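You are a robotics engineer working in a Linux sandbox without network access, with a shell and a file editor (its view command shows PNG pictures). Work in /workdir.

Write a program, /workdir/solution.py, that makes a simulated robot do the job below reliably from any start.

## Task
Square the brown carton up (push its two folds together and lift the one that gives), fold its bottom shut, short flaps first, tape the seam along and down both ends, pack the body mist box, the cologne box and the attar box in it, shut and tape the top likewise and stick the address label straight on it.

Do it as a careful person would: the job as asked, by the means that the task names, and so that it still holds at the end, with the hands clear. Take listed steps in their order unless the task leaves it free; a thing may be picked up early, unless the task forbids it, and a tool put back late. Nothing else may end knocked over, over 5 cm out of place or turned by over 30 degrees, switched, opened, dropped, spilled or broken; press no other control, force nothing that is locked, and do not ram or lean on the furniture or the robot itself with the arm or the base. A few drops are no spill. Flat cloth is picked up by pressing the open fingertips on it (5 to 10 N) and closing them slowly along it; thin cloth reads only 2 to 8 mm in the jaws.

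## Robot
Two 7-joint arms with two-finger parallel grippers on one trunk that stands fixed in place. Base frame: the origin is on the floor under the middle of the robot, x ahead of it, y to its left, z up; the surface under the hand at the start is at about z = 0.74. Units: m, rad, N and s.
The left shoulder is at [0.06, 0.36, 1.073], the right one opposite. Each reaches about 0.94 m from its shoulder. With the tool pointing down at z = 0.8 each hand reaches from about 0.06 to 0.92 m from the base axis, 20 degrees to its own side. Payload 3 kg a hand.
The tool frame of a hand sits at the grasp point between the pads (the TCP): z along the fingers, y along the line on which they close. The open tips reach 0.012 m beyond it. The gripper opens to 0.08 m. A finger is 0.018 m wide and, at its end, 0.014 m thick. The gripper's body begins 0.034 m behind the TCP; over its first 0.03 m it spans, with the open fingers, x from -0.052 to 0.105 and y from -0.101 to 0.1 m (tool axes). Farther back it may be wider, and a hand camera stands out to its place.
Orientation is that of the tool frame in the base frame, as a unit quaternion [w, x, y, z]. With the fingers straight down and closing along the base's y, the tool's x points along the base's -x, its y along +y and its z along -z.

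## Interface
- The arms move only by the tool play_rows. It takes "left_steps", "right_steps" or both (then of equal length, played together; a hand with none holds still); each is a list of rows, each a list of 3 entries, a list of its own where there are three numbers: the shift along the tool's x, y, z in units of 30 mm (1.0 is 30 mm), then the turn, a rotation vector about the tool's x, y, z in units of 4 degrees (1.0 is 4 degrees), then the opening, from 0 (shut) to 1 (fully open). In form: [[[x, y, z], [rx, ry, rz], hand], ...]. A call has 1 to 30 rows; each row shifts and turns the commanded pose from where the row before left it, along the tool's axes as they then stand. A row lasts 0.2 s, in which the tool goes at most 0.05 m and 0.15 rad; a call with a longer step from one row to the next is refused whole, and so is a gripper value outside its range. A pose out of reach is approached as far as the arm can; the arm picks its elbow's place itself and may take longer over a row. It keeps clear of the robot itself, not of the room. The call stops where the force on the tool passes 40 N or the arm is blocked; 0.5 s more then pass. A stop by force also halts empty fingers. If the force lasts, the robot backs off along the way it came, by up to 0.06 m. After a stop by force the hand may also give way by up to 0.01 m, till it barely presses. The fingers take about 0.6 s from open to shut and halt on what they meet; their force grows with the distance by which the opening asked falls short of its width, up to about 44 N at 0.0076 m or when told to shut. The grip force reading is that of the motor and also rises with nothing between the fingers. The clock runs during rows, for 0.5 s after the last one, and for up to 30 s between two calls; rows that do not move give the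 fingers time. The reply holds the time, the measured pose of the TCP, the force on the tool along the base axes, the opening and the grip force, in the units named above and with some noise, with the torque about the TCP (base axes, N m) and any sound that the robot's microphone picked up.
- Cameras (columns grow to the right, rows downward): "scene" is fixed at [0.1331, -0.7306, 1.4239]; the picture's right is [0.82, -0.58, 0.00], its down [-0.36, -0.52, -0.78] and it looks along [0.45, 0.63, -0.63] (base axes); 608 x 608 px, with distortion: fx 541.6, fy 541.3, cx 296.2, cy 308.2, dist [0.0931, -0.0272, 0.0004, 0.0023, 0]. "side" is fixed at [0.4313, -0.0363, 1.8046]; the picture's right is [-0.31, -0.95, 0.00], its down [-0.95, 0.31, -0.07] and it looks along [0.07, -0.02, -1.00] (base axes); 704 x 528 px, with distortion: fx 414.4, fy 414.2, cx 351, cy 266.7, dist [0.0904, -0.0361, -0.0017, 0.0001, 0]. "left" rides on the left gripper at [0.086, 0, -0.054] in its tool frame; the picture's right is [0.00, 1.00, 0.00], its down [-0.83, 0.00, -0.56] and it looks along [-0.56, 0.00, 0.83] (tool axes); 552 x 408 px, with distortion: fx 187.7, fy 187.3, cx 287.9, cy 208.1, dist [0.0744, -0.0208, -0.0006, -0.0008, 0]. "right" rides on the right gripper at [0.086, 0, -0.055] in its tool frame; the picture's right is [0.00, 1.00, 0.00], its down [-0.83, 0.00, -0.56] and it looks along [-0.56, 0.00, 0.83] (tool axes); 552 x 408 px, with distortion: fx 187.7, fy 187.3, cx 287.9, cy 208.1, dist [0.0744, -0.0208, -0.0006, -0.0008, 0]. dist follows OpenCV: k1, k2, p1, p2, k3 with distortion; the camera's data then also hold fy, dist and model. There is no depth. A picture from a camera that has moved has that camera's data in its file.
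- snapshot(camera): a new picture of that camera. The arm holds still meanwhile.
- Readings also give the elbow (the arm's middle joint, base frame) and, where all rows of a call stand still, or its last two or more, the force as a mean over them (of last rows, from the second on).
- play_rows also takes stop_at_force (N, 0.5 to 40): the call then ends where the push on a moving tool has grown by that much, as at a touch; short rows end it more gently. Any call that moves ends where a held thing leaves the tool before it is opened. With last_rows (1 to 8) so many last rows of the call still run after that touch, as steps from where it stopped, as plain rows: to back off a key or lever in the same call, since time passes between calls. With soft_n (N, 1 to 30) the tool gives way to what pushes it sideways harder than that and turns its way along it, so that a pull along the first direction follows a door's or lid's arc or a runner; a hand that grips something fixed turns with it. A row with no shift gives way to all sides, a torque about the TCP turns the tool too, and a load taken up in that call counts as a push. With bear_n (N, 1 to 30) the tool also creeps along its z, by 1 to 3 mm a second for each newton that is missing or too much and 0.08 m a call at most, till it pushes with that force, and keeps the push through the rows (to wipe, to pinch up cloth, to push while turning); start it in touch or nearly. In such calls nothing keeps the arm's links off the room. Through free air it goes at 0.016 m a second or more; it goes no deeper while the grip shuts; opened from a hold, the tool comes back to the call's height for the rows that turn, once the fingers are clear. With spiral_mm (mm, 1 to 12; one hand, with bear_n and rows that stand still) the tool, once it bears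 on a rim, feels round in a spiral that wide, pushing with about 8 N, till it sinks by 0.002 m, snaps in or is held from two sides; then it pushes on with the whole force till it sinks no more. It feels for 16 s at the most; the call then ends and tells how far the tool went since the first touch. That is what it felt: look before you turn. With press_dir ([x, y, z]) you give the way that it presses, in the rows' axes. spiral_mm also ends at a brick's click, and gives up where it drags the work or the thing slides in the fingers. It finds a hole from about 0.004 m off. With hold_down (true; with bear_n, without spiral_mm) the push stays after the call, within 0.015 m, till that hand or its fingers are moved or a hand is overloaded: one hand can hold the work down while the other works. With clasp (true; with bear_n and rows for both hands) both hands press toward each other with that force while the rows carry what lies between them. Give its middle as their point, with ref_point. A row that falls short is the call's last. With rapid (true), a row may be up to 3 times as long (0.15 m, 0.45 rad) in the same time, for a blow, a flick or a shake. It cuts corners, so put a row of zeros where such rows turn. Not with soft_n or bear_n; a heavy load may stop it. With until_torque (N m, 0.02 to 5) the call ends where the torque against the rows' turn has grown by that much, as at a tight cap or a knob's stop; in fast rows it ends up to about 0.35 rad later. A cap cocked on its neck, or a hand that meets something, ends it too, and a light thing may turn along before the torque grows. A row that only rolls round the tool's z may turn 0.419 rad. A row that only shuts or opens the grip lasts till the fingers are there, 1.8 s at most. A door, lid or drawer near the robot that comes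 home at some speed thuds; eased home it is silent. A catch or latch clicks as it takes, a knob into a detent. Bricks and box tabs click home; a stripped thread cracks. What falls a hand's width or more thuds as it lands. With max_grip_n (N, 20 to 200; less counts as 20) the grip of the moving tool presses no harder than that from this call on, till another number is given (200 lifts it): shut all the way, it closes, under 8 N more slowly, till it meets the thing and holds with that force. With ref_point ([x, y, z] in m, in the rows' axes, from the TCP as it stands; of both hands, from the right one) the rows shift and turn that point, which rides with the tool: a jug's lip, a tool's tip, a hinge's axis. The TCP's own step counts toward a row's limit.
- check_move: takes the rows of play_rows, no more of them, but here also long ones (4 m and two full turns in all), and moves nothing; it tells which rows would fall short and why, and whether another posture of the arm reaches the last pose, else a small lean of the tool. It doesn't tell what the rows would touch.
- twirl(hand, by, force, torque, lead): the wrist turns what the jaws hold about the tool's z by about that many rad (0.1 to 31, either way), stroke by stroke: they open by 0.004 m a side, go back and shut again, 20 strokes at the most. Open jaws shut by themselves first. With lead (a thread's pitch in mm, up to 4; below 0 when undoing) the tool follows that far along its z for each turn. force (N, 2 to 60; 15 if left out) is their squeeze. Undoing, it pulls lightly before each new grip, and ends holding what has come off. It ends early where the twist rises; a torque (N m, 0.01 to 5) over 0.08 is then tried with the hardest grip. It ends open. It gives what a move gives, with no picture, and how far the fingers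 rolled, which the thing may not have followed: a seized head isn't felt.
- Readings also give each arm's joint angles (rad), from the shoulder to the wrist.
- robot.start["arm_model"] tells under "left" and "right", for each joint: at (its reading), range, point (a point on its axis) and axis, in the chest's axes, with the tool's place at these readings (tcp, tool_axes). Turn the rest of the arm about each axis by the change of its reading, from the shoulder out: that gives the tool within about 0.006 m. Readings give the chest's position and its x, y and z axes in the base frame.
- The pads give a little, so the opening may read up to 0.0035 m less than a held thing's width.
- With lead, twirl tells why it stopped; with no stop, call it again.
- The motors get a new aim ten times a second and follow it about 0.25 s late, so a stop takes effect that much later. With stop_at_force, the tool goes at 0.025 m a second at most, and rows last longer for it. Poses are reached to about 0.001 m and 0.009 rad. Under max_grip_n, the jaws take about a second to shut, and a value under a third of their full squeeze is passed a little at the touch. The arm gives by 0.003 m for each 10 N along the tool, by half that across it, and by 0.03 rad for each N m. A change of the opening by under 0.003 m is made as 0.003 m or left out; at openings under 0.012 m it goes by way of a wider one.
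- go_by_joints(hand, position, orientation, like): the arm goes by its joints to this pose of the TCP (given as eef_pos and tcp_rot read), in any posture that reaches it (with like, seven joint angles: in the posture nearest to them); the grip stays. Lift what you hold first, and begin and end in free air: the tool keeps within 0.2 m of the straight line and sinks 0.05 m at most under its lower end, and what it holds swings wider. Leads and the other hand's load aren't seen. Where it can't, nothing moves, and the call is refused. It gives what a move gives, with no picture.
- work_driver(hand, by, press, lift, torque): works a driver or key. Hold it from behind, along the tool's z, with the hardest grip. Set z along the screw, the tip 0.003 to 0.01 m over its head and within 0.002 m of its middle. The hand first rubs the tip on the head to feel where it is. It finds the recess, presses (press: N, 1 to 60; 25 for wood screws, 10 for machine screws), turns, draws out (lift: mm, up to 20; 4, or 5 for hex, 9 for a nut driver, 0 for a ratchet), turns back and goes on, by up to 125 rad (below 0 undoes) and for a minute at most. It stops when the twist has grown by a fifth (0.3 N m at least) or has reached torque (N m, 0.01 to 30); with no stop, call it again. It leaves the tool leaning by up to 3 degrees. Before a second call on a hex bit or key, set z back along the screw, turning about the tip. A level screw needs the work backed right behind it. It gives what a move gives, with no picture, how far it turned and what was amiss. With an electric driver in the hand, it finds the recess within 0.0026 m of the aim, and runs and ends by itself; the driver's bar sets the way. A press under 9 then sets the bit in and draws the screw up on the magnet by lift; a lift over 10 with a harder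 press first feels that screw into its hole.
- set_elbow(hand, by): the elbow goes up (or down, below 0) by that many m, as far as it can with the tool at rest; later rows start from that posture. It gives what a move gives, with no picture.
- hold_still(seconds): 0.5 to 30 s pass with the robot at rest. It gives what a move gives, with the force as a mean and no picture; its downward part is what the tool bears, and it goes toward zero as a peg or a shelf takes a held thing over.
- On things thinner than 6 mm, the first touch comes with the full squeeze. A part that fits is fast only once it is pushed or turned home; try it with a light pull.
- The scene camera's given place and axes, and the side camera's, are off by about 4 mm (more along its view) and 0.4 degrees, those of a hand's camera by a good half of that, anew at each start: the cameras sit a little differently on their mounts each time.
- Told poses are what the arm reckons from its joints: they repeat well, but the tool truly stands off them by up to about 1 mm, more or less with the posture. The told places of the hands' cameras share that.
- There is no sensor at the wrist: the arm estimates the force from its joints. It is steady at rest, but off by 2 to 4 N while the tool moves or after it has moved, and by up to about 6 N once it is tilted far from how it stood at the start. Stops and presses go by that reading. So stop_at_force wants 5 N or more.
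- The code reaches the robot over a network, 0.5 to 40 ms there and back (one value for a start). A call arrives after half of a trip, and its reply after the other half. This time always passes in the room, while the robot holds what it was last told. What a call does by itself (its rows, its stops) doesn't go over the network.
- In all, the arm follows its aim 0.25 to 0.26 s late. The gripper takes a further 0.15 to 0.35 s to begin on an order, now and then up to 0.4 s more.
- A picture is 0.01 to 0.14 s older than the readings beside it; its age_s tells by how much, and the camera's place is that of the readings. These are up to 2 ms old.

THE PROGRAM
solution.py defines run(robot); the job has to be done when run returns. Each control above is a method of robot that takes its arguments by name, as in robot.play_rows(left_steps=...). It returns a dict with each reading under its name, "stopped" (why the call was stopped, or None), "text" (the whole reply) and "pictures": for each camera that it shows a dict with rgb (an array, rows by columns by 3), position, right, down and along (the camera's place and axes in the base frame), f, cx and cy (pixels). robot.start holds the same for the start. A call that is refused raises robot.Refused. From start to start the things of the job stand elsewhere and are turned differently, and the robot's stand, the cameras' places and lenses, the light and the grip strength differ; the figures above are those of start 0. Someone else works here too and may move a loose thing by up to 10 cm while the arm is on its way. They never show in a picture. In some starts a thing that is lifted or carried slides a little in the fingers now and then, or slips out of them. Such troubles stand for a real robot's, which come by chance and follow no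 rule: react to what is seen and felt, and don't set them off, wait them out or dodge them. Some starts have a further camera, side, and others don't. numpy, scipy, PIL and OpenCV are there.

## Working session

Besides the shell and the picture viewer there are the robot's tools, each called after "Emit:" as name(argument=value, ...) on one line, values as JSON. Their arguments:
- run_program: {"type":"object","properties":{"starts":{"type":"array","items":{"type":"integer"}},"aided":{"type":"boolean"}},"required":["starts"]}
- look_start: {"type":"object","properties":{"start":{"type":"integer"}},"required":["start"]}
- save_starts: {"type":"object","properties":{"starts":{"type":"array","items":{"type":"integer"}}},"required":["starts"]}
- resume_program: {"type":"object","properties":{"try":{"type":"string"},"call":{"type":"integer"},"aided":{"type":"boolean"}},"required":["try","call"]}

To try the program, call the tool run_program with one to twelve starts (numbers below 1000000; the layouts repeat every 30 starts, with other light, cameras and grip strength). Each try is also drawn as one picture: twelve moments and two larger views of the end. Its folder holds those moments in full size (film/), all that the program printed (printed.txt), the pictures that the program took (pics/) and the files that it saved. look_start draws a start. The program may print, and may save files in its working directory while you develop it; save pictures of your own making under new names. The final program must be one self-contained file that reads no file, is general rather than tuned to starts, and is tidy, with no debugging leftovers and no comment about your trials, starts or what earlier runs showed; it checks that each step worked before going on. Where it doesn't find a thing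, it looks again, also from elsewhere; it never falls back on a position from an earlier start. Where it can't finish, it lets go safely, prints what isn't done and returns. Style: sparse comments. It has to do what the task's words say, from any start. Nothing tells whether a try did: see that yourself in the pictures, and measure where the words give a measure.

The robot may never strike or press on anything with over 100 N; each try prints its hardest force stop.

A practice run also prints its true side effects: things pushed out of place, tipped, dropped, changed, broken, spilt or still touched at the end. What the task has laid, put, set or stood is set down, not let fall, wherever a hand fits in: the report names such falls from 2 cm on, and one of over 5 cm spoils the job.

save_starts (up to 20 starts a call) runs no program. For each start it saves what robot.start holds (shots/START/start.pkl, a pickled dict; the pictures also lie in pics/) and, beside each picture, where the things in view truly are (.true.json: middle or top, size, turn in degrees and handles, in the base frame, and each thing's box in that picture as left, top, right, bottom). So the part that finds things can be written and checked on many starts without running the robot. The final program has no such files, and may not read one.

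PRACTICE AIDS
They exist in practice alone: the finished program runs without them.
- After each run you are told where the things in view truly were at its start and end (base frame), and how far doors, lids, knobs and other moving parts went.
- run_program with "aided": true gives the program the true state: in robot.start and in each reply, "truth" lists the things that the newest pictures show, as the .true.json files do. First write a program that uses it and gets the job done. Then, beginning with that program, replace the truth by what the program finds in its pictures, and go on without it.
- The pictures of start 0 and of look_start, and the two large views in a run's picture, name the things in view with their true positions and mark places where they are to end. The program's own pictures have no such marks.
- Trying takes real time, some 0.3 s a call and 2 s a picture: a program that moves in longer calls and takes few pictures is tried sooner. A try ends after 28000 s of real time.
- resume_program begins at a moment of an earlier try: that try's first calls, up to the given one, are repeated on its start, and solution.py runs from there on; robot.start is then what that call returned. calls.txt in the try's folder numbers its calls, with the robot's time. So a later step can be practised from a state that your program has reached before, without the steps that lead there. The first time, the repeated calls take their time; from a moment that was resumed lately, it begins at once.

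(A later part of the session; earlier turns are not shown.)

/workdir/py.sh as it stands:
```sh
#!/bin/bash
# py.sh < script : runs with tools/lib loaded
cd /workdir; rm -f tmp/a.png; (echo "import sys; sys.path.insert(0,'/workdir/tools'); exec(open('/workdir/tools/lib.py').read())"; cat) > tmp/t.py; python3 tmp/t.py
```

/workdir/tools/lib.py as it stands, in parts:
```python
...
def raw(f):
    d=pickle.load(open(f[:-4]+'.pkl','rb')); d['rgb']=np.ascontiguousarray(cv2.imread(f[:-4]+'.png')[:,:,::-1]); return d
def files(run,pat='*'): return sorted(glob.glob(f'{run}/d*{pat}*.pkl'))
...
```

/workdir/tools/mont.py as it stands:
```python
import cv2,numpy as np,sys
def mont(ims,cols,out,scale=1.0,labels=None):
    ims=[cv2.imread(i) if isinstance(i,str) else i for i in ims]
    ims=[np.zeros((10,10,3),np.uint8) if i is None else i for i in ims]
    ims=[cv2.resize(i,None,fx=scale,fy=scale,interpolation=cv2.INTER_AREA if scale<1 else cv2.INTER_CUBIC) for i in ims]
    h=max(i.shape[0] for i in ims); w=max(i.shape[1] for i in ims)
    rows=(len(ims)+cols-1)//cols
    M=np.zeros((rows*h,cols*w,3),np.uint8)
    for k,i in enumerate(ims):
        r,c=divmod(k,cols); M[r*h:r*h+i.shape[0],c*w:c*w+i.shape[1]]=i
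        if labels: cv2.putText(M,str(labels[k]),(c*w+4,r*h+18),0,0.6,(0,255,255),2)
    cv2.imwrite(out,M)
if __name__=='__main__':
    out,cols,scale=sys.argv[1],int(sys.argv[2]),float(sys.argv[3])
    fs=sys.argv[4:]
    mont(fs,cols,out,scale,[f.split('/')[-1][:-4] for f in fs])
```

```bash
cd /workdir && cat src/dev.py; cat tools/evalg.py; cat tools/lib.py | head -60
```

```text
# ---- DEV
import time as _time, pickle as _pickle, sys as _sys, traceback as _tb, zlib as _z, base64 as _b64
np.set_printoptions(precision=4, suppress=True, linewidth=200)
_LOG = open("log.txt", "w"); _REC = open("rec.pkl", "wb"); _T0 = _time.time()
_RESUME = _HOOK = None; _UPTO = 99; _STRICT = False; _FAILS = 4; _PEEK = ()
def log(*a):
    print(*a, file=_LOG); _LOG.flush()
def _where(n=2):
    f = _sys._getframe(); out = []
    while f:
        if isinstance(f.f_locals.get('self'), (Job, Roller, Scene)) and f.f_code.co_name not in ('attempt', 'shoot') and f.f_code.co_name[0] not in '_<': out.append(f.f_code.co_name)
        f = f.f_back
    return '.'.join(out[:n])
class Spy:
    def __init__(s, robot):
        s._r = robot; s.start = robot.start; s.Refused = robot.Refused; s.n = s.fails = 0; s.truth = {}; s.fresh = set(); s.seen = {}; s.k = 0; s.last = robot.start; s.take(robot.start); s.brief(); s.tag = ''
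    def take(s, r):
        if r.get("truth"):
            s.fresh = set()
            for t in r["truth"]:
                n = t["name"].replace("brown carton ", ""); s.truth[n] = t; s.fresh.add(n)
    def __getattr__(s, name):
        f = getattr(s._r, name)
        def g(**kw):
            s.n += 1
            try: r = f(**kw)
            except s.Refused as e:
                log(f"!#{s.n} {name} REFUSED {e}"); raise
            s.take(r)
            if "clock" in r:
                s.last = r; w = _where()
                _pickle.dump((name, kw, {**{k: v for k, v in r.items() if k != "pictures"}, 'call': s.n, 'where': w}), _REC); _REC.flush()
                extra = [l[:140] for l in r["text"].split("\n") if not l.startswith(("left_", "right_", "chest", "clock", "left joints", "right joints", "stops so far"))]
                hs = [h for h in (L, R) if h + "_steps" in kw or kw.get("hand") == h] or [L, R]
                bad = any(not e.startswith('heard') or 'thud' in e for e in extra)
                log(f"{'!' * bad}#{s.n} {w}{'/J' * (name == 'go_by_joints')} t={r['clock']}", *[f"{h[0].upper()}{r[h+'_eef_pos']} F{np.round(r[h+'_wrist_force']).astype(int).tolist()} w{r[h+'_grip_width']}".replace(", ", ",") for h in hs], *extra, s.brief())
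            return r
        return g
    def brief(s):
        out = []
        for n in sorted(s.fresh, key=lambda n: n.split()[1:2] + [n]):
            t = s.truth[n]
            if "now" in t: k, x, v = "".join(w[0] for w in n.split()[:2]), vec(t['now'] / 2.5), f"{t['now']:.0f}"
            else:
                c = t.get('centre', t.get('top')); k = n.replace("brown ", "").replace("red tape ", "").replace("address ", "")[:6]
                x = vec(*np.array(c) / 0.0015, t.get('yaw', 0) / 1.5, t.get('tilt', 0) / 1.5); v = f"{np.round(np.array(c) * 1000).astype(int).tolist()}y{t.get('yaw'):.0f}t{t.get('tilt')}".replace(" ", "")
            if k in ("bw", "lw", "inside"):
                if k == "inside" or "right wall" in s.fresh: continue
                a = t['now'] if k == 'lw' else 180 - t['now']; k, x, v = "rw", vec(a / 2.5), f"{a:.0f}"
            if n in ("label feeder", "carton leaflet"): k = n[-6:]
            if k not in s.seen: s.seen[k] = x
            if np.abs(s.seen[k] - x).max() > 1: out.append(f"{k}={v}"); s.seen[k] = x
        return "| " + " ".join(out) if out else ""
    def snapshot(s, camera, tag=None):
        r = s.__getattr__("snapshot")(camera=camera); p = dict(r["pictures"][camera]); s.k += 1; tag = tag or _where()
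        name = f"d{s.k:03d}_{tag}_{camera}"
        cv2.imwrite(name + ".png", p.pop("rgb")[:, :, ::-1]); p["truth"] = dict(s.truth); p["fresh"] = set(s.fresh); p["call"] = s.n
        if camera in HANDS: p['tool'] = s.job.arms.measured(camera); p['opening'] = s.job.arms.width(camera); sc = s.job.scene; p['belief'] = (sc.carton, sc.skew, sc.flaps.copy(), dict(sc.places))
        _pickle.dump(p, open(name + ".pkl", "wb")); log("pic", s.k, tag, camera, s.brief())
        return r
def _true(T, n):
    k = {'flat carton': 'brown carton', 'tape gun': 'red tape gun', 'label': 'address label', 'leaflet': 'carton leaflet'}.get(n, n)
    if k not in T: return None
    F = flat_pose(*T[k]['centre'], T[k]['yaw'] + 90 * ('box' in n))
    return F @ shift(0.07) if n == 'flat carton' else F
def _fmt(K): return f'({K[0,3]:.3f},{K[1,3]:.3f},{yaw_of(K):.0f})'
def _err(K, T): return '' if T is None else f' err {(K[0,3]-T[0,3])*1000:.0f},{(K[1,3]-T[1,3])*1000:.0f},{wrap(yaw_of(K)-yaw_of(T),180):.1f}'
_see, _see_carton, _fit, _spot = Scene.see, Scene.see_carton, fit, spot; _Q = []
def fit(*a):
    r = _fit(*a); _Q.append(f'{r[1]:.2f}'); return r
def spot(*a):
    r = _spot(*a); _Q.append(f's{r[1]:.2f}'); return r
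def _see2(self, name, *a, **k):
    _Q.clear(); r = _see(self, name, *a, **k)
    log('@see', name, *_Q, _fmt(self.places[name]) + _err(self.places[name], _true(self.arms.robot.truth, name)) if r else 'NOT SEEN'); return r
def _see_carton2(self, *a, **k):
    _Q.clear(); r = _see_carton(self, *a, **k); t = self.arms.robot.truth.get('brown carton')
    log('@carton', self.arms.robot.k, *_Q, _fmt(self.carton) + _err(self.carton, t and flat_pose(*t['centre'], t['yaw']) @ shift(-0.07 * sin(self.arms.robot.truth['right wall']['now'] - 90), math.copysign(0.0717, t['centre'][2] - 0.83))) + f' skew {self.skew:.0f} {self.flaps.round().astype(int).tolist()}' if r else 'NOT SEEN'); return r
Scene.see, Scene.see_carton = _see2, _see_carton2
def _watch(n):
    f = getattr(Scene, n)
    def g(self, *a):
        _Q.clear(); r = f(self, *a); log('@' + n, self.arms.robot.k, *[x for x in a if isinstance(x, str)], *_Q[-2:], _fmt(r) if np.ndim(r) else r); return r
    setattr(Scene, n, g)
for _n in 'still_there', 'between_hands', 'is_taped', 'is_packed', 'see_label': _watch(_n)
_let_go = Job.let_go
def _let_go2(self):
    e = _sys.exc_info()[1]
    log('!FAILED', str(e)[:70], *[f.name for f in _tb.extract_tb(e.__traceback__) if f.name not in ('attempt', 'need', 'play', 'check', 'move')]); self.arms.robot.snapshot('scene', 'fail')
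    self.arms.robot.fails += 1
    if _STRICT or self.arms.robot.fails > _FAILS: raise KeyError(e)
    _let_go(self)
Job.let_go = _let_go2
def run(robot):
    spy = Spy(robot); first = 0
    if _RESUME:
        st = _pickle.loads(_z.decompress(_b64.b64decode(_RESUME))); spy.start = st['start']; first = st['k']; spy.n = st['n']; spy.truth = st['truth']; spy.seen = st['seen']
    job = spy.job = Job(spy)
    if _RESUME:
        job.__dict__.update(st['job']); job.scene.__dict__.update(st['scene']); job.arms.__dict__.update(st['arms'])
    if _HOOK: job.arms.last = robot.start; job.arms.aim = {h: job.arms.measured(h) for h in HANDS}; job.arms.opening = {h: job.arms.width(h) for h in HANDS}; exec(_HOOK)
    strip = lambda r: {k: v for k, v in r.items() if k not in ('pictures', 'truth')}
    for k, (name, step) in list(enumerate(job.steps()))[first:_UPTO]:
        job.arms.last = strip(job.arms.last); but = lambda o, *n: {a: b for a, b in o.__dict__.items() if a not in n}
        open(f'state{k:02d}.z', 'wb').write(_z.compress(_pickle.dumps(dict(k=k, n=spy.n, start=strip(spy.start), truth=spy.truth, seen=spy.seen, job=but(job, 'arms', 'scene'), scene=but(job.scene, 'arms'), arms=but(job.arms, 'robot', 'chains')))))
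        log(f'== {k} {name} call {spy.n} real {_time.time() - _T0:.0f}', *([s[0] + _fmt(v) for s, v in job.stands.items()] if k == 1 else []))
        try: job.attempt(step)
        except (Failed, KeyError, robot.Refused) as e:
            print('Stopped at', k, name, str(e)[:100]); log('!STOP', k, repr(e)[:100]); return
        except Exception:
            log('!CRASH', _tb.format_exc()); raise
        if k in _PEEK: spy.snapshot('scene', f'after{k}')
    job.arms.rest(*HANDS); log('== done real', round(_time.time() - _T0))
import sys; sys.path.insert(0,'/workdir/tools'); exec(open('/workdir/tools/lib.py').read())
_s,_sh=spot,share
def spot(*a):
    r=_s(*a); Q.append(round(r[1],2)); return r
def share(p,c,pts):
    r=_sh(p,c,pts)
    if c=='table': T.append(round(float(r.mean()),2))
    return r
def show(d,fs):
    global Q,T; Q=[]; T=[]
    ps=[picture(f[:-4]+'.pkl',mounts(d)) for f in fs]; t=raw(fs[-1][:-4]+'.pkl')['truth']['red tape gun']
    P,q=fallen_gun(ps,(XS[:,None]>0.23)&(YS<0.5)&(XS[:,None]<0.95))
    print(d[5:8],len(fs),max(Q),f'q{q:.2f}',sorted(T)[:3],((apply(P,Z*.029)-t['centre'])*1000).round(),round(wrap(yaw_of(P)-t['yaw'])),round(deg(math.acos(P[2,2]))),t['tilt'],P[2,:2].round(2))
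for d in 'runs/052_start5','runs/054_start5':
    fs=sorted(glob.glob(d+'/d*find_lost*.png'))[-8:]
    for sel in fs[:4],fs[1:4:2]: show(d,sel)
d='runs/056_start5'; fs=sorted(glob.glob(d+'/d*survey.find_lost*.png')); show(d,fs[:4]); show(d,fs[4:8]); show(d,sorted(glob.glob(d+'/d*survey.fetch*.png'))[-2:])
for d in 'runs/053_start5','runs/053_start9','runs/053_start3','runs/053_start7': show(d,sorted(glob.glob(d+'/d*.png'))[:4])
import glob,pickle,sys,time,os
sys.path.insert(0,'/workdir/tools')
from mont import mont
exec(''.join(open(f).read() for f in sorted(glob.glob('/workdir/src/[a-w]_*.py'))))
np.set_printoptions(precision=4,suppress=True,linewidth=200)
def lastrun(): return sorted(glob.glob('/workdir/runs/*'))[-1]
def raw(f):
    d=pickle.load(open(f[:-4]+'.pkl','rb')); d['rgb']=np.ascontiguousarray(cv2.imread(f[:-4]+'.png')[:,:,::-1]); return d
def files(run,pat='*'): return sorted(glob.glob(f'{run}/d*{pat}*.pkl'))
def rundir(n,s=''): return sorted(glob.glob(f'/workdir/runs/{n:03d}_start{s}' if s!='' else f'/workdir/runs/{n:03d}_*'))
def tpose(t): return flat_pose(*t.get('centre',t.get('top')),t['yaw'])
SURV=sorted([d for n in (34,35,36) for d in rundir(n)],key=lambda d:int(d.split('start')[1]))
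def gridplan(p,F,x0,x1,y0,y1,res,step):
    xs=np.arange(x0,x1,res); ys=np.arange(y1,y0,-res)
    U,V=np.meshgrid(xs,ys); q=p.project(apply(F,np.stack([U,V,0*U],-1))).astype(np.float32); im=cv2.remap(np.ascontiguousarray(p.rgb[:,:,::-1]),q[...,0],q[...,1],cv2.INTER_CUBIC); im=(255*(im/255.)**0.65).astype(np.uint8)
    for x in np.arange(np.ceil(x0/step)*step,x1,step):
        for y in np.arange(np.ceil(y0/step)*step,y1,step):
            cv2.circle(im,(int(round((x-x0)/res)),int(round((y1-y)/res))),1,(0,255,0),-1)
            cv2.putText(im,f'{y*1000:.0f}',(0,int((y1-y)/res)+4),0,0.4,(255,255,255),1)
        cv2.putText(im,f'{x*1000:.0f}',(int((x-x0)/res)-10,im.shape[0]-3),0,0.4,(255,255,255),1)
    return im
def recs(d):
    f=open(d+'/rec.pkl','rb'); out=[]
    try:
        while 1: out.append(pickle.load(f))
    except EOFError: return out
def picture(f,mount=None):
    r=raw(f); h=f[:-4].split('_')[-1]
    if 'tool' not in r:
        d=os.path.dirname(f); t=float(open(d+'/calls.txt').read().split('\n')[r['call']-1].split()[1]); s=[x[2] for x in recs(d) if x[2]['clock']<=t+0.11][-1]
        r['tool']=pose(s[h+'_eef_pos'],Rotation.from_quat(np.roll(s[h+'_tcp_rot'],-1)).as_matrix()); r['opening']=s[h+'_grip_width']
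    p=Picture(r,r['tool'],r['opening'])
    if mount is not None: p.correct(mount[h])
    p.rgb=r['rgb']; p.truth=r['truth']; p.tool=r['tool']; p.fresh=r['fresh']; return p
def classes(p):
    im=np.zeros(p.rgb.shape,np.uint8)
    for k,c in dict(table=(90,60,30),card=(60,130,190),tape=(0,255,0),crimson=(160,0,255),red=(0,0,255),yellow=(0,255,255),navy=(255,60,60),white=(255,255,255),black=(110,110,110)).items(): im[p.masks[k]>0.5]=c
    im[p.clear<0.5]//=3; return im
def drawn(p,faces,im=None):
    im=np.ascontiguousarray(p.rgb[:,:,::-1]) if im is None else im
    for q in p.project(rims(faces)).reshape(-1,2): cv2.circle(im,tuple(np.int32(q.round()).tolist()),0,(0,255,0),-1)
    return im
def tr(T,n):
    k={'flat carton':'brown carton','tape gun':'red tape gun','label':'address label','leaflet':'carton leaflet'}.get(n,n)
    if k not in T: return None
    F=tpose(T[k])
    if n=='flat carton': F=F@shift(0.07)
    return vec(F[0,3],F[1,3],yaw_of(F)+(90 if 'box' in n else 0))
def err(v,t,n): e=v-t; return vec(e[0]*1000,e[1]*1000,wrap(e[2],180 if 'box' in n else 360))
def camerr(p,v):
    C=pose(p.at,p.axes); return C@inv(pose(v[:3],Rotation.from_rotvec(np.radians(v[3:6])).as_matrix()))@inv(C)
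def mounts(d): return {h:np.median(sum([mount_errors(picture(f)) for f in files(d,h)[:2]],[]) or [0*X],0) for h in HANDS}
def ktrue(T):
    t=T['brown carton']; up=t['centre'][2]<0.83; sk=(T['right wall']['now']-90); K=flat_pose(*t['centre'][:2],UPRIGHT if up else UPENDED,t['yaw'])@shift(-0.07*sin(sk),(0.00175+0.07*cos(sk))*(-1 if up else 1)); sk*=-1 if up else 1
    e='top' if up else 'bottom'; g=lambda n:[v['now'] for k,v in T.items() if k.startswith(n) and e in k][0]
    return K,sk,[g('left'),g('right'),*((g('back'),g('front')) if up else (g('front'),g('back')))]
def meas(r,h): return pose(r[h+'_eef_pos'],Rotation.from_quat(np.roll(r[h+'_tcp_rot'],-1)).as_matrix())
def state(d,k):
    import zlib; return pickle.loads(zlib.decompress(open(f'{d}/state{k:02d}.z','rb').read()))
def track(d):
```

```bash
cd /workdir && grep -E "DROPPED|@see tape|^!" runs/058_start27/log.txt | cut -c1-260 | head -20; python3 tools/mont.py tmp/a.png 3 0.8 runs/058_start27/d022*.png runs/058_start27/d024*.png runs/058_start27/d026*.png runs/058_start27/d028*.png runs/058_start27/d029*.png; cat src/f_cam.py src/g_looks.py
```

```text
@see tape gun s0.89 0.92 (0.570,-0.543,-4) err -2,-2,-1.1
@see tape gun s0.90 0.88 (0.572,-0.541,-4) err 0,-0,-0.6
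!#19  t=41.1 R[0.5033,-0.475,0.9249] F[1,-2,-6] w0.022 the right wrist leant on something, up to 19 N stopped in row 7 (right hand): the arm was blocked; the commanded pose is now the measured one | gun=[543,-485,938]y0t125
!PREP stopped in row 7 (right hand): the arm was blocked; the comm
!#20  t=43.6 R[0.5025,-0.4754,0.9254] F[2,-2,-1] w0.08 the right wrist leant on something, up to 11 N | carton=[391,-175,742]y-58t0 gun=[543,-422,769]y-9t0
!#21 back_off t=44.5 L[0.4797,0.3309,1.1011] F[0,-2,0] w0.08 R[0.5024,-0.4755,0.9256] F[2,-2,-1] w0.08 the right wrist leant on something, up to 20 N stopped in row 2 (right hand): the arm was blocked (hand on something outside); the commanded pose is now the 
@see tape gun s0.56 0.91 0.91 0.90 s0.57 0.91 0.92 0.90 s0.24 0.31 0.27 0.26 (0.542,-0.421,-9) err -1,1,0.3
@see tape gun s0.71 0.92 0.92 0.92 s0.65 0.92 0.92 0.92 s0.33 0.25 0.06 0.31 (0.571,-0.541,-3) err -3,-0,-0.4
@see tape gun s0.91 0.89 (0.575,-0.541,-4) err 1,-0,-0.7
@DROPPED 88 {'name': 'red tape gun', 'centre': [0.563, -0.487, 0.828], 'size': [0.307, 0.125, 0.058], 'yaw': 28.0, 'tilt': 90, 'foot_top_z': [0.738, 0.918], 'handles': [[0.479, -0.532, 0.829]]}
@see tape gun s0.14 0.80 0.79 0.80 s0.12 0.61 0.76 0.44 s0.19 0.11 0.07 0.14 NOT SEEN
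!FAILED not found: tape gun find_lost survey
@see tape gun s0.14 0.38 0.27 0.68 s0.13 0.59 0.31 0.70 s0.19 0.23 0.07 0.16 NOT SEEN
!FAILED not found: tape gun find_lost survey
@see tape gun s0.14 0.81 0.80 0.82 s0.12 0.71 0.44 0.77 s0.19 0.10 0.04 0.19 NOT SEEN
!FAILED not found: tape gun find_lost survey
@see tape gun s0.14 0.78 0.78 0.80 s0.12 0.06 0.11 0.15 s0.19 0.13 0.04 0.22 NOT SEEN
!FAILED not found: tape gun find_lost survey
!STOP 0 KeyError(Failed('not found: tape gun'))


# ---------------------------------------------------------------- pictures

CAMERA_IN_TOOL = pose((0.086, 0, -0.054), axes((-0.562, 0, 0.827), Y))
TABLE_TINT = vec(-0.19, -0.18)
CELL = 0.005
XS, YS = np.arange(0.1, 1.15, CELL), np.arange(-0.95, 0.65, CELL)


class Picture:
    """A hand camera's picture, sorted into the colours of the things."""

    def __init__(self, data, tool, opening):
        self.tool, self.opening = tool, opening
        self.at = np.array(data["position"], float)
        self.axes = np.column_stack([data["right"], data["down"], data["along"]]).astype(float)
        self.focal, self.centre = vec(data["f"], data.get("fy", data["f"])), vec(data["cx"], data["cy"])
        self.dist = np.asarray(data.get("dist", np.zeros(5)), float)
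        fingers = grid([0.008], np.outer((-1, 1), opening / 2 + vec(0.005, 0.008)).flat, np.linspace(-0.02, 0.006, 9))
        masks = colours(data["rgb"], self.project(apply(tool, fingers)))
        self.masks = {name: cv2.GaussianBlur(np.float32(mask), (0, 0), 0.8) for name, mask in masks.items()}
        self.planes = np.moveaxis(np.float32(data["rgb"]), 2, 0)
        self.clear = np.ones(data["rgb"].shape[:2], np.float32)

    def correct(self, mount_error):
        """Puts the camera where it truly is and blanks out the gripper."""
        self.at += self.tool[:3, :3] @ mount_error
        finger = np.vstack([grid([-0.011, 0.011], [-0.002, 0.018], [0.014]), grid([-0.016, 0.016], [0, 0.035], [-0.036])])
        body = grid([-0.02, 0.02], np.linspace(-0.1, 0.1, 9), [-0.031, -0.06])
        finger += Y * self.opening / 2
        for part in finger, finger * (1, -1, 1), body:
            cv2.fillConvexPoly(self.clear, cv2.convexHull(np.int32(self.project(apply(self.tool, part)))), 0)
        return self

    def project(self, points):
        q = (np.asarray(points, float) - self.at) @ self.axes
        x, y = np.moveaxis(q[..., :2] / np.maximum(q[..., 2:], 0.01), -1, 0)
        r2 = np.minimum(x * x + y * y, ((self.centre / self.focal) ** 2).sum())
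        k1, k2, p1, p2, k3 = self.dist
        gain = 1 + r2 * (k1 + r2 * (k2 + r2 * k3)) + 2 * np.clip(p1 * y + p2 * x, -0.1, 0.1)
        return np.stack([x * gain + p2 * r2, y * gain + p1 * r2], -1) * self.focal + self.centre

    def shows(self, colour, points):
        """For each point, how much it has the colour and whether it is in view."""
        pixels = self.project(points)
        clear = pick(self.clear, pixels)
        return pick(self.masks[colour], pixels) * clear, clear

    def warmth(self, points):
        red, _, blue = (pick(cv2.GaussianBlur(plane, (0, 0), 1.5), self.project(points)) for plane in self.planes)
        return np.log((red + 2) / (blue + 2))


def pick(image, pixels):
    return ndimage.map_coordinates(image, [pixels[..., 1], pixels[..., 0]], order=1)


def colours(rgb, fingers):
    """The cast is taken from the pixels of the grey fingers, then more exactly from the table."""
    logs = np.log(cv2.GaussianBlur(np.float32(rgb), (0, 0), 0.8) + 2)
    tint = logs[..., :2] - logs[..., 1:]
    tint -= [np.median(pick(tint[..., k], fingers)) - 0.01 for k in (0, 1)]
    light = logs[..., 1] - math.log(120)
    for radius in 0.12, 0.07, 0.05:
        table = np.linalg.norm(tint - TABLE_TINT, axis=2) < radius
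        if table.mean() > 0.02:
            tint -= np.median(tint[table], 0) - TABLE_TINT
            light -= np.median(light[table])
    hue, strength = np.degrees(np.arctan2(tint[..., 1], tint[..., 0])), np.linalg.norm(tint, axis=2)
    from_table = np.linalg.norm(tint - TABLE_TINT, axis=2)

    def like(low, high, least):
        return (low < hue) & (hue < high) & (strength > least)

    def filled(mask):
        return cv2.morphologyEx(np.uint8(mask), cv2.MORPH_CLOSE, np.ones((5, 5)))

    def glossy(mask, sheen=False):
        core = ndimage.binary_opening(mask | sheen, iterations=2)
        return ndimage.binary_dilation(core, iterations=10, mask=filled(mask | glints | shade))

    printed = cv2.morphologyEx(light, cv2.MORPH_TOPHAT, np.ones((7, 7))) > 0.12
    glints = (from_table > 0.1) & (printed | (strength < 0.25) & (light > 0))
    shade = (from_table > 0.16) & (strength < 0.25) & (light < -0.6)
    grey = strength < 0.15
    return {"table": from_table < 0.085, "card": like(42, 73, 0.24), "tape": like(48, 73, 0.6), "red": like(-8, 25, 0.5),
            "crimson": glossy(like(-35, 22, 0.25)), "yellow": glossy(like(74, 110, 0.2)),
            "navy": glossy(like(-150, -85, 0.18) & (from_table > 0.11), like(-118, -60, 0.06) & glints),
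            "white": filled(grey & (light > 0)), "dark": grey & (light < -0.05), "black": grey & (light < -0.3)}


def viewing(eye, target, fingers):
    """The tool pose whose camera looks from eye at target, with the fingers on the given side."""
    along = unit(np.subtract(target, eye))
    return pose(eye, axes(along, np.cross(fingers, along))) @ inv(CAMERA_IN_TOOL)


def share(pictures, colour, points):
    """For each point, the share of the pictures that show the colour there."""
    has, clear = np.sum([p.shows(colour, points) for p in pictures], 0)
    return has / np.maximum(clear, 1)


def plan_view(pictures, colour, height, xs=XS, ys=YS):
    return share(pictures, colour, np.stack(np.broadcast_arrays(xs[:, None], ys, TABLE + height), -1))


def spot(pictures, patches, yaws, allowed):
    """Searches the allowed cells for patches of (colour, weight, height, points). Returns x, y, yaw and the score."""
    if not allowed.any():
        return np.zeros(3), 0.0
    cells = math.ceil(max(np.linalg.norm(p[3], axis=1).max() for p in patches) / CELL)
    window = tuple(slice(max(0, k.min() - cells), k.max() + cells + 1) for k in np.nonzero(allowed))
    xs, ys = XS[window[0]], YS[window[1]]
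    views = {key: plan_view(pictures, *key, xs, ys) for key in {(colour, height) for colour, _, height, _ in patches}}
    bins = (np.arange(-cells, cells + 2) - 0.5) * CELL
    best = -9, 0, 0, 0
    for yaw in yaws:
        score = np.where(allowed[window], 0, -9.0)
        for colour, weight, height, points in patches:
            kernel = np.histogram2d(*(rot(Z, yaw)[:2, :2] @ points.T), bins)[0] * weight / len(points)
            score += cv2.filter2D(views[colour, height], -1, kernel, borderType=cv2.BORDER_CONSTANT)
        i, j = np.unravel_index(score.argmax(), score.shape)
        best = max(best, (score[i, j], xs[i], ys[j], yaw))
    return vec(*best[1:]), best[0]


def rims(faces):
    along = np.linspace(0.04, 0.96, 14)[:, None]
    return faces[:, :, None] * (1 - along) + np.roll(faces, -1, 1)[:, :, None] * along


def outline_errors(picture, colour, faces, variants, reach):
    """Along the outline of some quadrangles: how far out the colour ends, whether it does, and how variants move it."""
    pixels = picture.project(rims(faces))
    tangents = np.gradient(pixels, axis=2)
    normals = tangents[..., ::-1] * (1, -1) / (np.linalg.norm(tangents, axis=-1, keepdims=True) + 1e-9)
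    normals *= np.sign(((pixels - pixels.mean((1, 2), keepdims=True)) * normals).sum((2, 3), keepdims=True))
    outside = picture.clear.copy()
    for face, corners in zip(pixels, picture.project(faces)):
        cv2.fillPoly(outside, [np.int32(np.concatenate([corners[:, None], face], 1).reshape(-1, 2).round())], 0)
    use = (pick(outside, pixels + 2 * normals) > 0.7) & (pick(outside, pixels + 4 * normals) > 0.9)
    use &= (pick(picture.clear, pixels - 4 * normals) > 0.9) & (np.linalg.norm(tangents, axis=-1) > 0.4)
    steps = np.arange(-reach - 3, reach + 3.1, 0.5)
    across = pixels[use][:, None] + normals[use][:, None] * steps[:, None]
    fall = -ndimage.gaussian_filter1d(pick(picture.masks[colour], across), 2.5, order=1, mode="nearest")
    rows, at = np.arange(len(fall)), (fall * (1 - 0.5 * np.abs(steps) / reach))[:, 5:-5].argmax(1) + 5
    change = ndimage.gaussian_filter1d([pick(plane, across) for plane in picture.planes], 1.5, order=1, mode="nearest")
    contrast, errors = np.maximum(0, (change * change[:, rows, at, None]).sum(0)) ** 2 + 1e-9, steps[at]
    for _ in range(2):
        weights = contrast * np.exp(-0.5 * ((steps - errors[:, None]) / 1.8) ** 2)
        errors = weights @ steps / weights.sum(1)
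    found = (fall[rows, at] > 0.06) & (pick(picture.clear, pixels[use] + normals[use] * (errors[:, None] + 2)) > 0.9)
    moves = [((picture.project(rims(v)) - pixels) * normals).sum(-1)[use] for v in variants]
    return np.column_stack([errors, found, *moves])


def fit(sightings, guess, spread):
    """Fits outlines, each given as (picture, colour, shape(*values)). Returns the values and the share that fits."""
    guess, spread = np.asarray(guess, float), np.asarray(spread, float)
    change, quality = np.zeros(len(guess) + 1), 0.0
    for reach in 18, 10, 5, 3:
        values = guess + change[:-1] * spread
        rows = [outline_errors(picture, colour, shape(*values), [shape(*(values + d)) for d in np.diag(spread / 20)], reach)
                for picture, colour, shape in sightings]
        if sum(map(len, rows)) < 30:
            return guess, 0.0
        rows = np.vstack(rows)
        slopes = np.column_stack([rows[:, 2:] * 20, np.full(len(rows), 0.5)])
        wanted, left = rows[:, 0] + slopes @ change, rows[:, 0]
        for width in reach * np.geomspace(0.8, 0.3, 5):
            weighted = slopes.T * rows[:, 1] / (1 + (left / width) ** 2) ** 2
            change = np.linalg.solve(weighted @ slopes + 2 * np.eye(len(change)), weighted @ wanted)
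            left = wanted - slopes @ change
        quality = np.mean(rows[:, 1] * (np.abs(left) < 1.6))
    return guess + change[:-1] * spread, quality


def best_fit(sightings, guesses, spread):
    return max((fit(sightings, guess, spread) for guess in guesses), key=lambda result: result[1])


def mount_errors(picture):
    """How far the camera is off its told place on the tool, if the pads of the open fingers show it well."""
    error, quality = fit([(picture, "black", lambda *e: apply(picture.tool, PADS - e))], (0, 0, 0), (0.003, 0.003, 0.003))
    return [error] if quality > 0.5 else []


# ---------------------------------------------------------------- how the things look

def patch(x0, x1, y0, y1):
    return grid(np.arange(x0 + 0.001, x1, 0.003), np.arange(y0 + 0.001, y1, 0.003))


def frame_patch(half, width):
    points = patch(-half[0] - width, half[0] + width, -half[1] - width, half[1] + width)
    return points[(np.abs(points) > half[:2]).any(1)]


def ring_patch(centre, inner, outer):
    points = patch(-outer, outer, -outer, outer)
    radius = np.linalg.norm(points, axis=1)
    return points[(inner <= radius) & (radius < outer)] + centre[:2]


def plain_patches(colour, half, *heights):
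    return [(colour, sign / len(heights), height, points) for height in heights
            for sign, points in ((1, patch(-half[0], half[0], -half[1], half[1])), (-1, frame_patch(half, 0.015)))]


def sleeve(foot, top):
    return np.stack([foot, np.roll(foot, -1, 0), np.roll(top, -1, 0), top], 1)


def cuboid(half, low, high):
    return np.vstack([sleeve(rectangle(half, low), rectangle(half, high)), [rectangle(half, high)]])


def disc(centre, radius):
    rim = vec(*((cos(a), sin(a), 0) for a in range(0, 360, 18))) * radius + centre
    return np.stack([rim[:9], rim[1:10], rim[18:9:-1], rim[:10:-1]], 1)


def lying(faces):
    return lambda x, y, yaw: apply(flat_pose(x, y, TABLE, yaw), faces)


def standing(rim):
    """The walls and the four upper flaps of the carton, whose end walls may be skewed."""
    def shape(x, y, yaw, skew, *flaps):
        faces = list(sleeve(rectangle(OUTER, TABLE - rim), rectangle(OUTER, CARD / 2)))
        for out, angle in zip(SIDES, flaps):
            along = np.cross(Z, out) * (INNER - 0.003)
            faces.append([on_flap(out, angle, r, CARD / 2) + along * s for r, s in ((0, -1), (0, 1), (FLAP, 1), (FLAP, -1))])
        return apply(flat_pose(x, y, rim, yaw), np.array(faces) @ vec(X, (-sin(skew), cos(skew), 0), Z))
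    return shape


PADS = np.vstack([cuboid(vec(0.0078, 0.0052, 0), -0.0051, 0.011) + (-0.0005, y, 0) for y in (-0.045, 0.045)])
BOXES = {"body mist box": "crimson", "cologne box": "yellow", "attar box": "navy"}
# For each thing: the patches and yaws to search for, and the colour and faces of its outline.
LOOKS = {
    "flat carton": (plain_patches("card", FLAT, 0.006), range(-180, 0, 5), "card",
                    cuboid(FLAT, 0, 0.009) + X * 0.002),
    GUN: ([("red", 0.4, 0.035, patch(-0.153, -0.025, -0.028, -0.007)), ("red", 0.3, HUB[2], ring_patch(HUB, 0, 0.036)),
                  ("card", 0.3, HUB[2], ring_patch(HUB, 0.039, 0.055))], range(-180, 180, 6), "red",
                 np.vstack([cuboid(vec(0.0646, 0.0106, 0), -0.013, 0.013) + HANDLE, disc(HUB, 0.0367)])),
    "label": ([("white", 0.5, FEEDER, patch(-0.038, 0.038, -0.04, 0.04)),
               ("dark", 0.5, FEEDER, np.vstack([patch(-0.06, 0.06, 0.043, 0.1), patch(-0.06, -0.042, -0.01, 0.043),
                                               patch(0.042, 0.06, -0.01, 0.043)]))],
              range(-270, 90, 6), "white", rectangle(LABEL, FEEDER)[None]),
    "leaflet": ([("white", 0.4, 0.008, patch(-0.21, 0.21, -0.093, -0.086)), ("table", 0.3, 0, patch(-0.21, 0.21, -0.11, -0.1)),
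                 ("white", 0.3, 0.06, patch(-0.21, 0.21, -0.06, -0.045))], range(-130, -50, 3), "white",
                vec(((-0.21, -0.0965, 0), (0.21, -0.0965, 0), (0.21, 0.0965, 0.265), (-0.21, 0.0965, 0.265)))),
    **{name: (plain_patches(colour, BOX, 0, 0.036), range(-90, 90, 9), colour, cuboid(BOX, 0, 0.036))
       for name, colour in BOXES.items()}}
# The room that each thing takes: blocks, given by their middle and half size.
BULK = {"flat carton": [(shift(z=0.005), FLAT + 0.005)],
        GUN: [(shift(-0.088, -0.0175, 0.022), (0.066, 0.012, 0.022)), (shift(0.036, 0.003, 0.029), (0.052, 0.06, 0.029)),
                     (shift(0.115, -0.03, 0.029), (0.04, 0.033, 0.029))],
        "feeder": [(shift(0, 0.043, FEEDER / 2), (0.06, 0.059, FEEDER / 2)), (shift(z=FEEDER), LABEL + 0.002)],
        "leaflet": [(shift(0, 0.016, 0.121) @ turn(X, -36), (0.21, 0.02, 0.17))],
        **{name: [(shift(z=BOX[2]), BOX)] for name in BOXES}}
ARM_BASES = [(shift(0.06, y, 0.9), (0.07, 0.07, 0.25)) for y in (-0.36, 0.36)]
```

View /workdir/tmp/a.png

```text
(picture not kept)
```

```bash
cd /workdir; ./py.sh <<'E'
d='runs/058_start27'
for f in files(d,'survey.find_lost')[8:16:2]+files(d,'fail')[:1]:
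    print(raw(f)['truth']['red tape gun'])
print(raw(f)['truth']['carton leaflet'])
E
grep -n "DROPPED 88" -B4 -A4 runs/058_start27/log.txt | cut -c1-260; cat src/e_poses.py | sed -n '/def lifting(/,$p'
```

```text
{'name': 'red tape gun', 'centre': [0.744, -0.398, 0.817], 'size': [0.307, 0.125, 0.058], 'yaw': -134.0, 'tilt': 90, 'foot_top_z': [0.694, 0.94], 'handles': [[0.797, -0.343, 0.873]]}
{'name': 'red tape gun', 'centre': [0.744, -0.398, 0.817], 'size': [0.307, 0.125, 0.058], 'yaw': -134.0, 'tilt': 90, 'foot_top_z': [0.694, 0.94], 'handles': [[0.797, -0.343, 0.873]]}
{'name': 'red tape gun', 'centre': [0.744, -0.398, 0.817], 'size': [0.307, 0.125, 0.058], 'yaw': -134.0, 'tilt': 90, 'foot_top_z': [0.694, 0.94], 'handles': [[0.797, -0.343, 0.873]]}
{'name': 'red tape gun', 'centre': [0.744, -0.398, 0.817], 'size': [0.307, 0.125, 0.058], 'yaw': -134.0, 'tilt': 90, 'foot_top_z': [0.694, 0.94], 'handles': [[0.797, -0.343, 0.873]]}
{'name': 'red tape gun', 'centre': [0.744, -0.398, 0.817], 'size': [0.307, 0.125, 0.058], 'yaw': -134.0, 'tilt': 90, 'foot_top_z': [0.694, 0.94], 'handles': [[0.797, -0.343, 0.873]]}
{'name': 'carton leaflet', 'centre': [0.876, -0.382, 0.873], 'size': [0.42, 0.193, 0.265], 'yaw': -86.0, 'tilt': 0, 'foot_top_z': [0.74, 1.005]}
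82-#67  t=121.3 R[0.5344,-0.5557,1.0483] F[-1,-1,-4] w0.022 | gun=[575,-541,1050]y-4t0
83-#68  t=125.0 R[0.5223,-0.5063,1.048] F[2,-2,-4] w0.022 | gun=[557,-488,1065]y30t88
84-#69  t=127.4 R[0.522,-0.5056,0.8466] F[2,-2,-4] w0.022 | gun=[557,-487,864]y30t88
85-#70  t=130.1 R[0.5219,-0.5059,0.8463] F[2,-1,-3] w0.08 | gun=[563,-487,828]y28t90
86:@DROPPED 88 {'name': 'red tape gun', 'centre': [0.563, -0.487, 0.828], 'size': [0.307, 0.125, 0.058], 'yaw': 28.0, 'tilt': 90, 'foot_top_z': [0.738, 0.918], 'handles': [[0.479, -0.532, 0.829]]}
87-#71 back_off t=131.7 L[0.4803,0.3303,1.1206] F[-1,1,-2] w0.08 R[0.5315,-0.5229,0.8469] F[0,-1,-4] w0.08 | gun=[571,-501,828]y34t90
88-#72 back_off t=133.4 R[0.5321,-0.5235,1.0486] F[0,-3,0] w0.08 | gun=[621,-465,900]y36t90
89-#73 back_off t=136.3 R[0.4802,-0.3294,1.0983] F[0,0,-1] w0.08 | gun=[745,-397,817]y-134t90
90-#74 back_off/J t=137.5 R[0.4802,-0.3297,1.1001] F[0,0,0] w0.08 
def lifting(place, grip, squeeze):
    """The hand's way up with a thing. The gun would droop in weak fingers, so these first tip it up on its edge."""
    roll = deg(math.acos(np.clip(squeeze / 30, 0.6, 1))) * (grip is GUN_GRIP)
    yaw = np.clip(-15 - yaw_of(place), -45, 0) * roll / 50
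    return [above(place @ turn(Z, yaw * part) @ turn(X, roll * part, -0.06 * Y) @ grip, z)
            for part, z in [(0.25, 0), (0.5, 0), (0.8, 0)] * (roll > 0) + [(1, 0.02)]]


def fetching(place, goal, camera):
    """The hand's way with the fallen gun, from a grip with the camera toward that end until it lies right side up.

    A gun on its edge is tipped over where it is. An upturned one hangs by its handle's end and is drawn over its nose.
    """
    up = max((Z, Y, -Y, -Z), key=lambda side: place[2, :3] @ side)
    grip = pose(HANDLE + X * (0.048 if up[2] > 0 else -0.045) + Y * 0.007 * up[1], axes(-up, camera))
    if up[2] > 0:
        way = [above(goal @ grip, z) for z in (0.24, 0.02, 0)]
    elif up[1]:
        way = [above(place @ turn(X, -roll * up[1], HANDLE) @ grip, z) for roll, z in ((0, 0.04), (42, 0.05), (42, 0.04))]
    else:
        arc = [(0, 0, 0.09), (0, 40, 0.01), *((angle, 40 * cos(angle), 0) for angle in range(10, 81, 10)), (84.4, 0, 0)]
        way = [goal @ pose((0.225 - 0.36 * sin(angle), HANDLE[1], 0.295 * cos(angle) + z), rot(Y, -tilt) @ axes(-Z, -camera))
               for angle, tilt, z in arc]
    return [place @ grip, *way]


def box_grip(offset=0.036, roll=0, pitch=0):
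    return shift(offset, 0, 0.034) @ turn(X, roll) @ turn(Y, pitch) @ pose(r=axes(-Z, X))


def box_in(along, roll, pitch, floor):
    """A box lies across the carton with one end just over the floor: the hand does not fit in any deeper."""
    box = pose(r=Rotation.from_rotvec(np.radians([-pitch, roll, 0])).as_matrix() @ rot(Z, -90))
    corner = min(rectangle(BOX, 0), key=lambda c: apply(box, c)[2])
    low, hand = apply(box, corner), box @ box_grip()
    return shift(along + corner[1] - low[0], -0.028 - hand[1, 3], TABLE - UPRIGHT + floor - low[2]) @ hand


def labelling(height, back=0.0):
    return pose((0.031, -0.005, SHUT + height), axes((0, -cos(18), -sin(18)), X)) @ shift(z=-0.07 - back)


FOLD_LINE = shift(z=-0.0455) @ turn(Z, 38) @ turn(X, -90)
OVERBEND = 134
ON_SHORT_FLAPS = pose((0, -0.035, 0.0075), axes(-Z, -Y))
OVER_NEAR_FLAP = shift(0, -0.04, 0.092) @ ON_SHORT_FLAPS
ON_SEAM = pose((0.03, 0, SHUT + 0.0023), axes(-Z, X - Y)) @ turn(Y, -15) @ shift(z=-TIP)
BESIDE_SEAM = tips_at(vec(0, -0.053, SHUT + 0.005), -Y, 36)
ON_LABEL = tips_at(vec(0, 0.013, SHUT + 0.004), -Y, 25)
LABEL_HELD = inv(pose(r=axes(-X, -Y))) @ turn(X, -8) @ turn(Y, -9) @ flat_pose(-0.033, 0.033, 0, -3.5)
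LABEL_PLACE = flat_pose(0, 0.033, SHUT, 90)
BOX_PLACES = box_in(0.063, -18, 21, 0.008), box_in(-0.063, 18, 21, 0.008), box_in(0, 0, 25, 0.007)
# The roller's way: along the seam, height over the top, the direction in which it presses, the gun's slope.
UP_FIRST_END = [(-0.1035, height, 0, -70) for height in (-0.044, -0.026, -0.007)]
ONTO_SEAM = [(-0.0955, 0, -90, -72), (-0.08, 0, -90, -76), (-0.06, 0, -90, -80)]
ALONG_SEAM = [(along, 0, -90, slope) for along, slope in ((-0.025, -92), (0.01, -103), (0.045, -115), (0.075, -127), (0.099, -138))]
DOWN_SECOND_END = [(0.1035, height, -180, -142) for height in (-0.009, -0.026, -0.043)]
ROUND_FIRST_EDGE = [(*UP_FIRST_END[-1], 0.006), (-0.1035, 0, -30, -70, 0.008), (-0.1035, 0, -70, -70, 0.011),
                    (*ONTO_SEAM[0], 0.011)]
ROUND_SECOND_EDGE = [(0.102, 0, -90, -140, 0.003), (0.1035, 0, -135, -142, 0.006), (0.1035, 0, -180, -142, 0.008),
                     (*DOWN_SECOND_END[0], 0.007)]
CUTTING = [(0.1035, -0.043, -180, slope) for slope in range(-136, -116, 3)]
```

```bash
cd /workdir && cat src/c_arms.py
```

```text
# ---------------------------------------------------------------- arms

HIGH = 1.05


class Arms:
    """Turns poses in the base frame into rows and keeps track of what was commanded."""

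    def __init__(self, robot):
        self.robot = robot
        self.last = robot.start
        self.chains = {h: Chain(robot.start["arm_model"][h], robot.start["chest position"]) for h in HANDS}
        self.aim = {h: self.measured(h) for h in HANDS}
        self.opening = {h: min(0.08, self.width(h)) for h in HANDS}
        self.jolted = set()
        self.heard = ""

    def measured(self, hand):
        w, x, y, z = self.last[hand + "_tcp_rot"]
        return pose(self.last[hand + "_eef_pos"], Rotation.from_quat([x, y, z, w]).as_matrix())

    def width(self, hand):
        return self.last[hand + "_grip_width"]

    def squeeze(self, hand):
        return self.last[hand + "_finger_force"]

    def force(self, hand):
        return np.array(self.last[hand + "_wrist_force"])

    def joints(self, hand):
        return np.array(self.last[hand + "_joint angles"])

    def play(self, steps, **options):
        """steps: for each hand a list of (pose, opening), one for each row."""
        count = len(next(iter(steps.values())))
        size = math.ceil(count / math.ceil(count / 30))
        for first in range(0, count, size):
            rows = {}
            for hand, path in steps.items():
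                at, rows[hand + "_steps"] = self.aim[hand], []
                for t, opening in path[first:first + size]:
                    move = at[:3, :3].T @ (t[:3, 3] - at[:3, 3]) / 0.03
                    spin = np.degrees(turn_between(at, t)) / 4
                    rows[hand + "_steps"].append([move.tolist(), spin.tolist(), min(1.0, float(opening) / 0.08)])
                    at = t
                self.aim[hand], self.opening[hand] = at, opening
            try:
                self.last = self.robot.play_rows(**rows, **options)
            except self.robot.Refused as why:
                self.last = {**self.last, "stopped": str(why), "text": ""}
            self.heard += " ".join(line for line in self.last["text"].splitlines() if line.startswith("heard"))
            self.check(steps)

    def check(self, hands):
        why = self.last["stopped"]
        astray = any(d > 0.02 or a > 0.15 for d, a in (gap(self.aim[h], self.measured(h)) for h in hands))
        if not why and (astray or "out of reach" in self.last["text"]):
            why = "a pose was out of reach"
        if why:
            self.aim.update({h: self.measured(h) for h in hands})
            self.jolted.update(hands)
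            raise Failed(why)

    def move(self, left=None, right=None, speed=0.22, spin=0.7, grip=None, rest=0, **options):
        """Goes through one pose or a list of poses with either hand or both in step."""
        paths = {h: np.reshape(p, (-1, 4, 4)) for h, p in ((L, left), (R, right)) if p is not None}
        opening = {h: self.opening[h] if grip is None else grip for h in paths}
        at = {h: self.aim[h] for h in paths}
        steps = {h: [] for h in paths}
        for k in range(max(map(len, paths.values()))):
            to = {h: p[min(k, len(p) - 1)] for h, p in paths.items()}
            need = max(max(d / speed, a / spin) for d, a in (gap(at[h], to[h]) for h in paths))
            count = max(1, math.ceil(need / 0.2 - 1e-6))
            for h in paths:
                steps[h] += [(blend(at[h], to[h], (i + 1) / count), opening[h]) for i in range(count)]
            at = to
        for h in paths:
            steps[h] += steps[h][-1:] * rest
        self.play(steps, **options)

    def both(self, pairs, **options):
        self.move(*np.swapaxes(np.reshape(pairs, (-1, 2, 4, 4)), 0, 1), **options)

    def feel(self, force, **goals):
        """Goes slowly and stops at a touch of that force. True if it did."""
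        try:
            self.move(**goals, speed=0.024, stop_at_force=force)
        except Failed:
            return True
        return False

    def swing(self, hand, goal):
        """A straight way to the goal that turns the wrist the way round that keeps it within its range."""
        at, chain = self.aim[hand], self.chains[hand]
        start = lean_and_yaw(at, 0)
        end = lean_and_yaw(goal, start[2])
        ways = [[pose(at[:3, 3] + (goal[:3, 3] - at[:3, 3]) * f, leaning(*(start + (e - start) * f)))
                 for f in np.linspace(0, 1, 9)] for e in (end, end - Z * math.copysign(360, end[2] - start[2]))]
        twists = np.unwrap(chain.postures(ways)[0][:, 6].reshape(2, -1))
        twists = twists[:, -1] - twists[:, 0] + self.joints(hand)[6]
        return ways[np.abs(twists - EASY[6]).argmin()]

    def travel(self, left=None, right=None, speed=0.22, spin=0.7, **options):
        """Goes through free air."""
        ways = {h: self.swing(h, goal) for h, goal in ((L, left), (R, right)) if goal is not None}
        ways = {h: [way[0], *self.chains[h].within_reach(way[1:])] for h, way in ways.items()}
        need = max(max(d / speed, a / spin) for way in ways.values() for d, a in map(gap, way, way[1:]))
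        stages = np.linspace(0, 8, math.ceil(8 * need / 0.2 + 1e-3) + 1)[1:] - 1e-9
        self.move(**{h: [blend(way[int(s)], way[int(s) + 1], s % 1) for s in stages] for h, way in ways.items()},
                  speed=speed * 1.02, spin=spin * 1.02, **options)
        for hand in self.jolted & set(ways):
            self.aim[hand] = self.measured(hand)
            self.jolted.remove(hand)
        for hand in ways:
            self.unwind(hand)

    def rise(self, *hands, level=HIGH):
        low = {h: at_height(self.aim[h], level) for h in hands if self.aim[h][2, 3] < level - 0.01}
        if low:
            self.move(**{h: self.chains[h].within_reach([blend(self.aim[h], t, 0.5), t]) for h, t in low.items()}, speed=0.18)

    def reach(self, left=None, right=None, level=HIGH, **options):
        """Goes up, across and down to the poses, slowly at the end."""
        goals = {h: t for h, t in ((L, left), (R, right)) if t is not None}
        self.rise(*goals, level=level)
        for hand in goals:
            self.unwind(hand, beyond=0.7)
        self.travel(**{h: above(t, max(0, level - t[2, 3])) for h, t in goals.items()}, **options)
        drop = max(level - t[2, 3] for t in goals.values())
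        if drop > 0:
            heights = [z for z in (0.035, 0.02, 0.01) if z < drop] + [0]
            self.move(**{h: [blend(t, self.aim[h], z / drop) for z in heights] for h, t in goals.items()}, speed=0.15)

    def rest(self, *hands):
        other = [self.aim[h][1, 3] for h in HANDS if h not in hands]
        self.reach(**{h: pose((0.48, SIDE[h] * (0.33 + max(SIDE[h] * y for y in [0] + other)), 1.1), down(-45 * SIDE[h]))
                      for h in hands})
        for hand in hands:
            self.unwind(hand, freely=True)

    def grip(self, hands, opening, force=200):
        self.move(**{h: self.aim[h] for h in hands}, grip=opening, rest=5, max_grip_n=force)

    def press(self, starts, towards, force, give, reach=0.012, first=0.0):
        """From poses just clear of a thing, the hands go on until each pushes with that force. Returns how far.

        give is how far a hand yields for each newton; the first step is `first` longer.
        """
        self.move(**starts, speed=0.05, rest=2)
        idle = {h: self.force(h) for h in starts}
        depth = {h: first + 0.6 * force * give for h in starts}
        for _ in range(10):
            self.move(**{h: pose(towards[h] * depth[h]) @ starts[h] for h in starts}, speed=0.015, rest=2)
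            missing = {h: force - (idle[h] - self.force(h)) @ towards[h] for h in starts}
            if all(-0.5 * force < m < 0.2 * force for m in missing.values()):
                break
            depth = {h: depth[h] + 0.8 * missing[h] * give for h in starts}
            if max(depth.values()) > first + force * give + reach:
                raise Failed("a hand met nothing where it was to press")
        return depth

    def unwind(self, hand, beyond=0.25, freely=False):
        """Brings a twisted arm back to its comfortable posture; unless freely, in steps that hardly move the hand."""
        t, chain, now = self.aim[hand], self.chains[hand], self.joints(hand)
        easy = chain.postures(t)[0][0]
        twist = np.abs(easy - now).max()
        if twist <= beyond:
            return
        count = round(twist / 0.5)
        way, margins = chain.postures([t] * (count + 1), np.linspace(now, easy, count + 1))
        if np.abs(np.diff(way, axis=0)).max() > 0.9 or margins[1:].min() < 0:
            way = [now, easy] if freely else []
        x, y, z, w = Rotation.from_matrix(t[:3, :3]).as_quat()
        for joints in way[1:]:
            try:
                self.last = self.robot.go_by_joints(hand=hand, position=t[:3, 3].tolist(), orientation=[w, x, y, z],
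                                                    like=joints.tolist())
            except self.robot.Refused:
                return
            self.check([hand])
```

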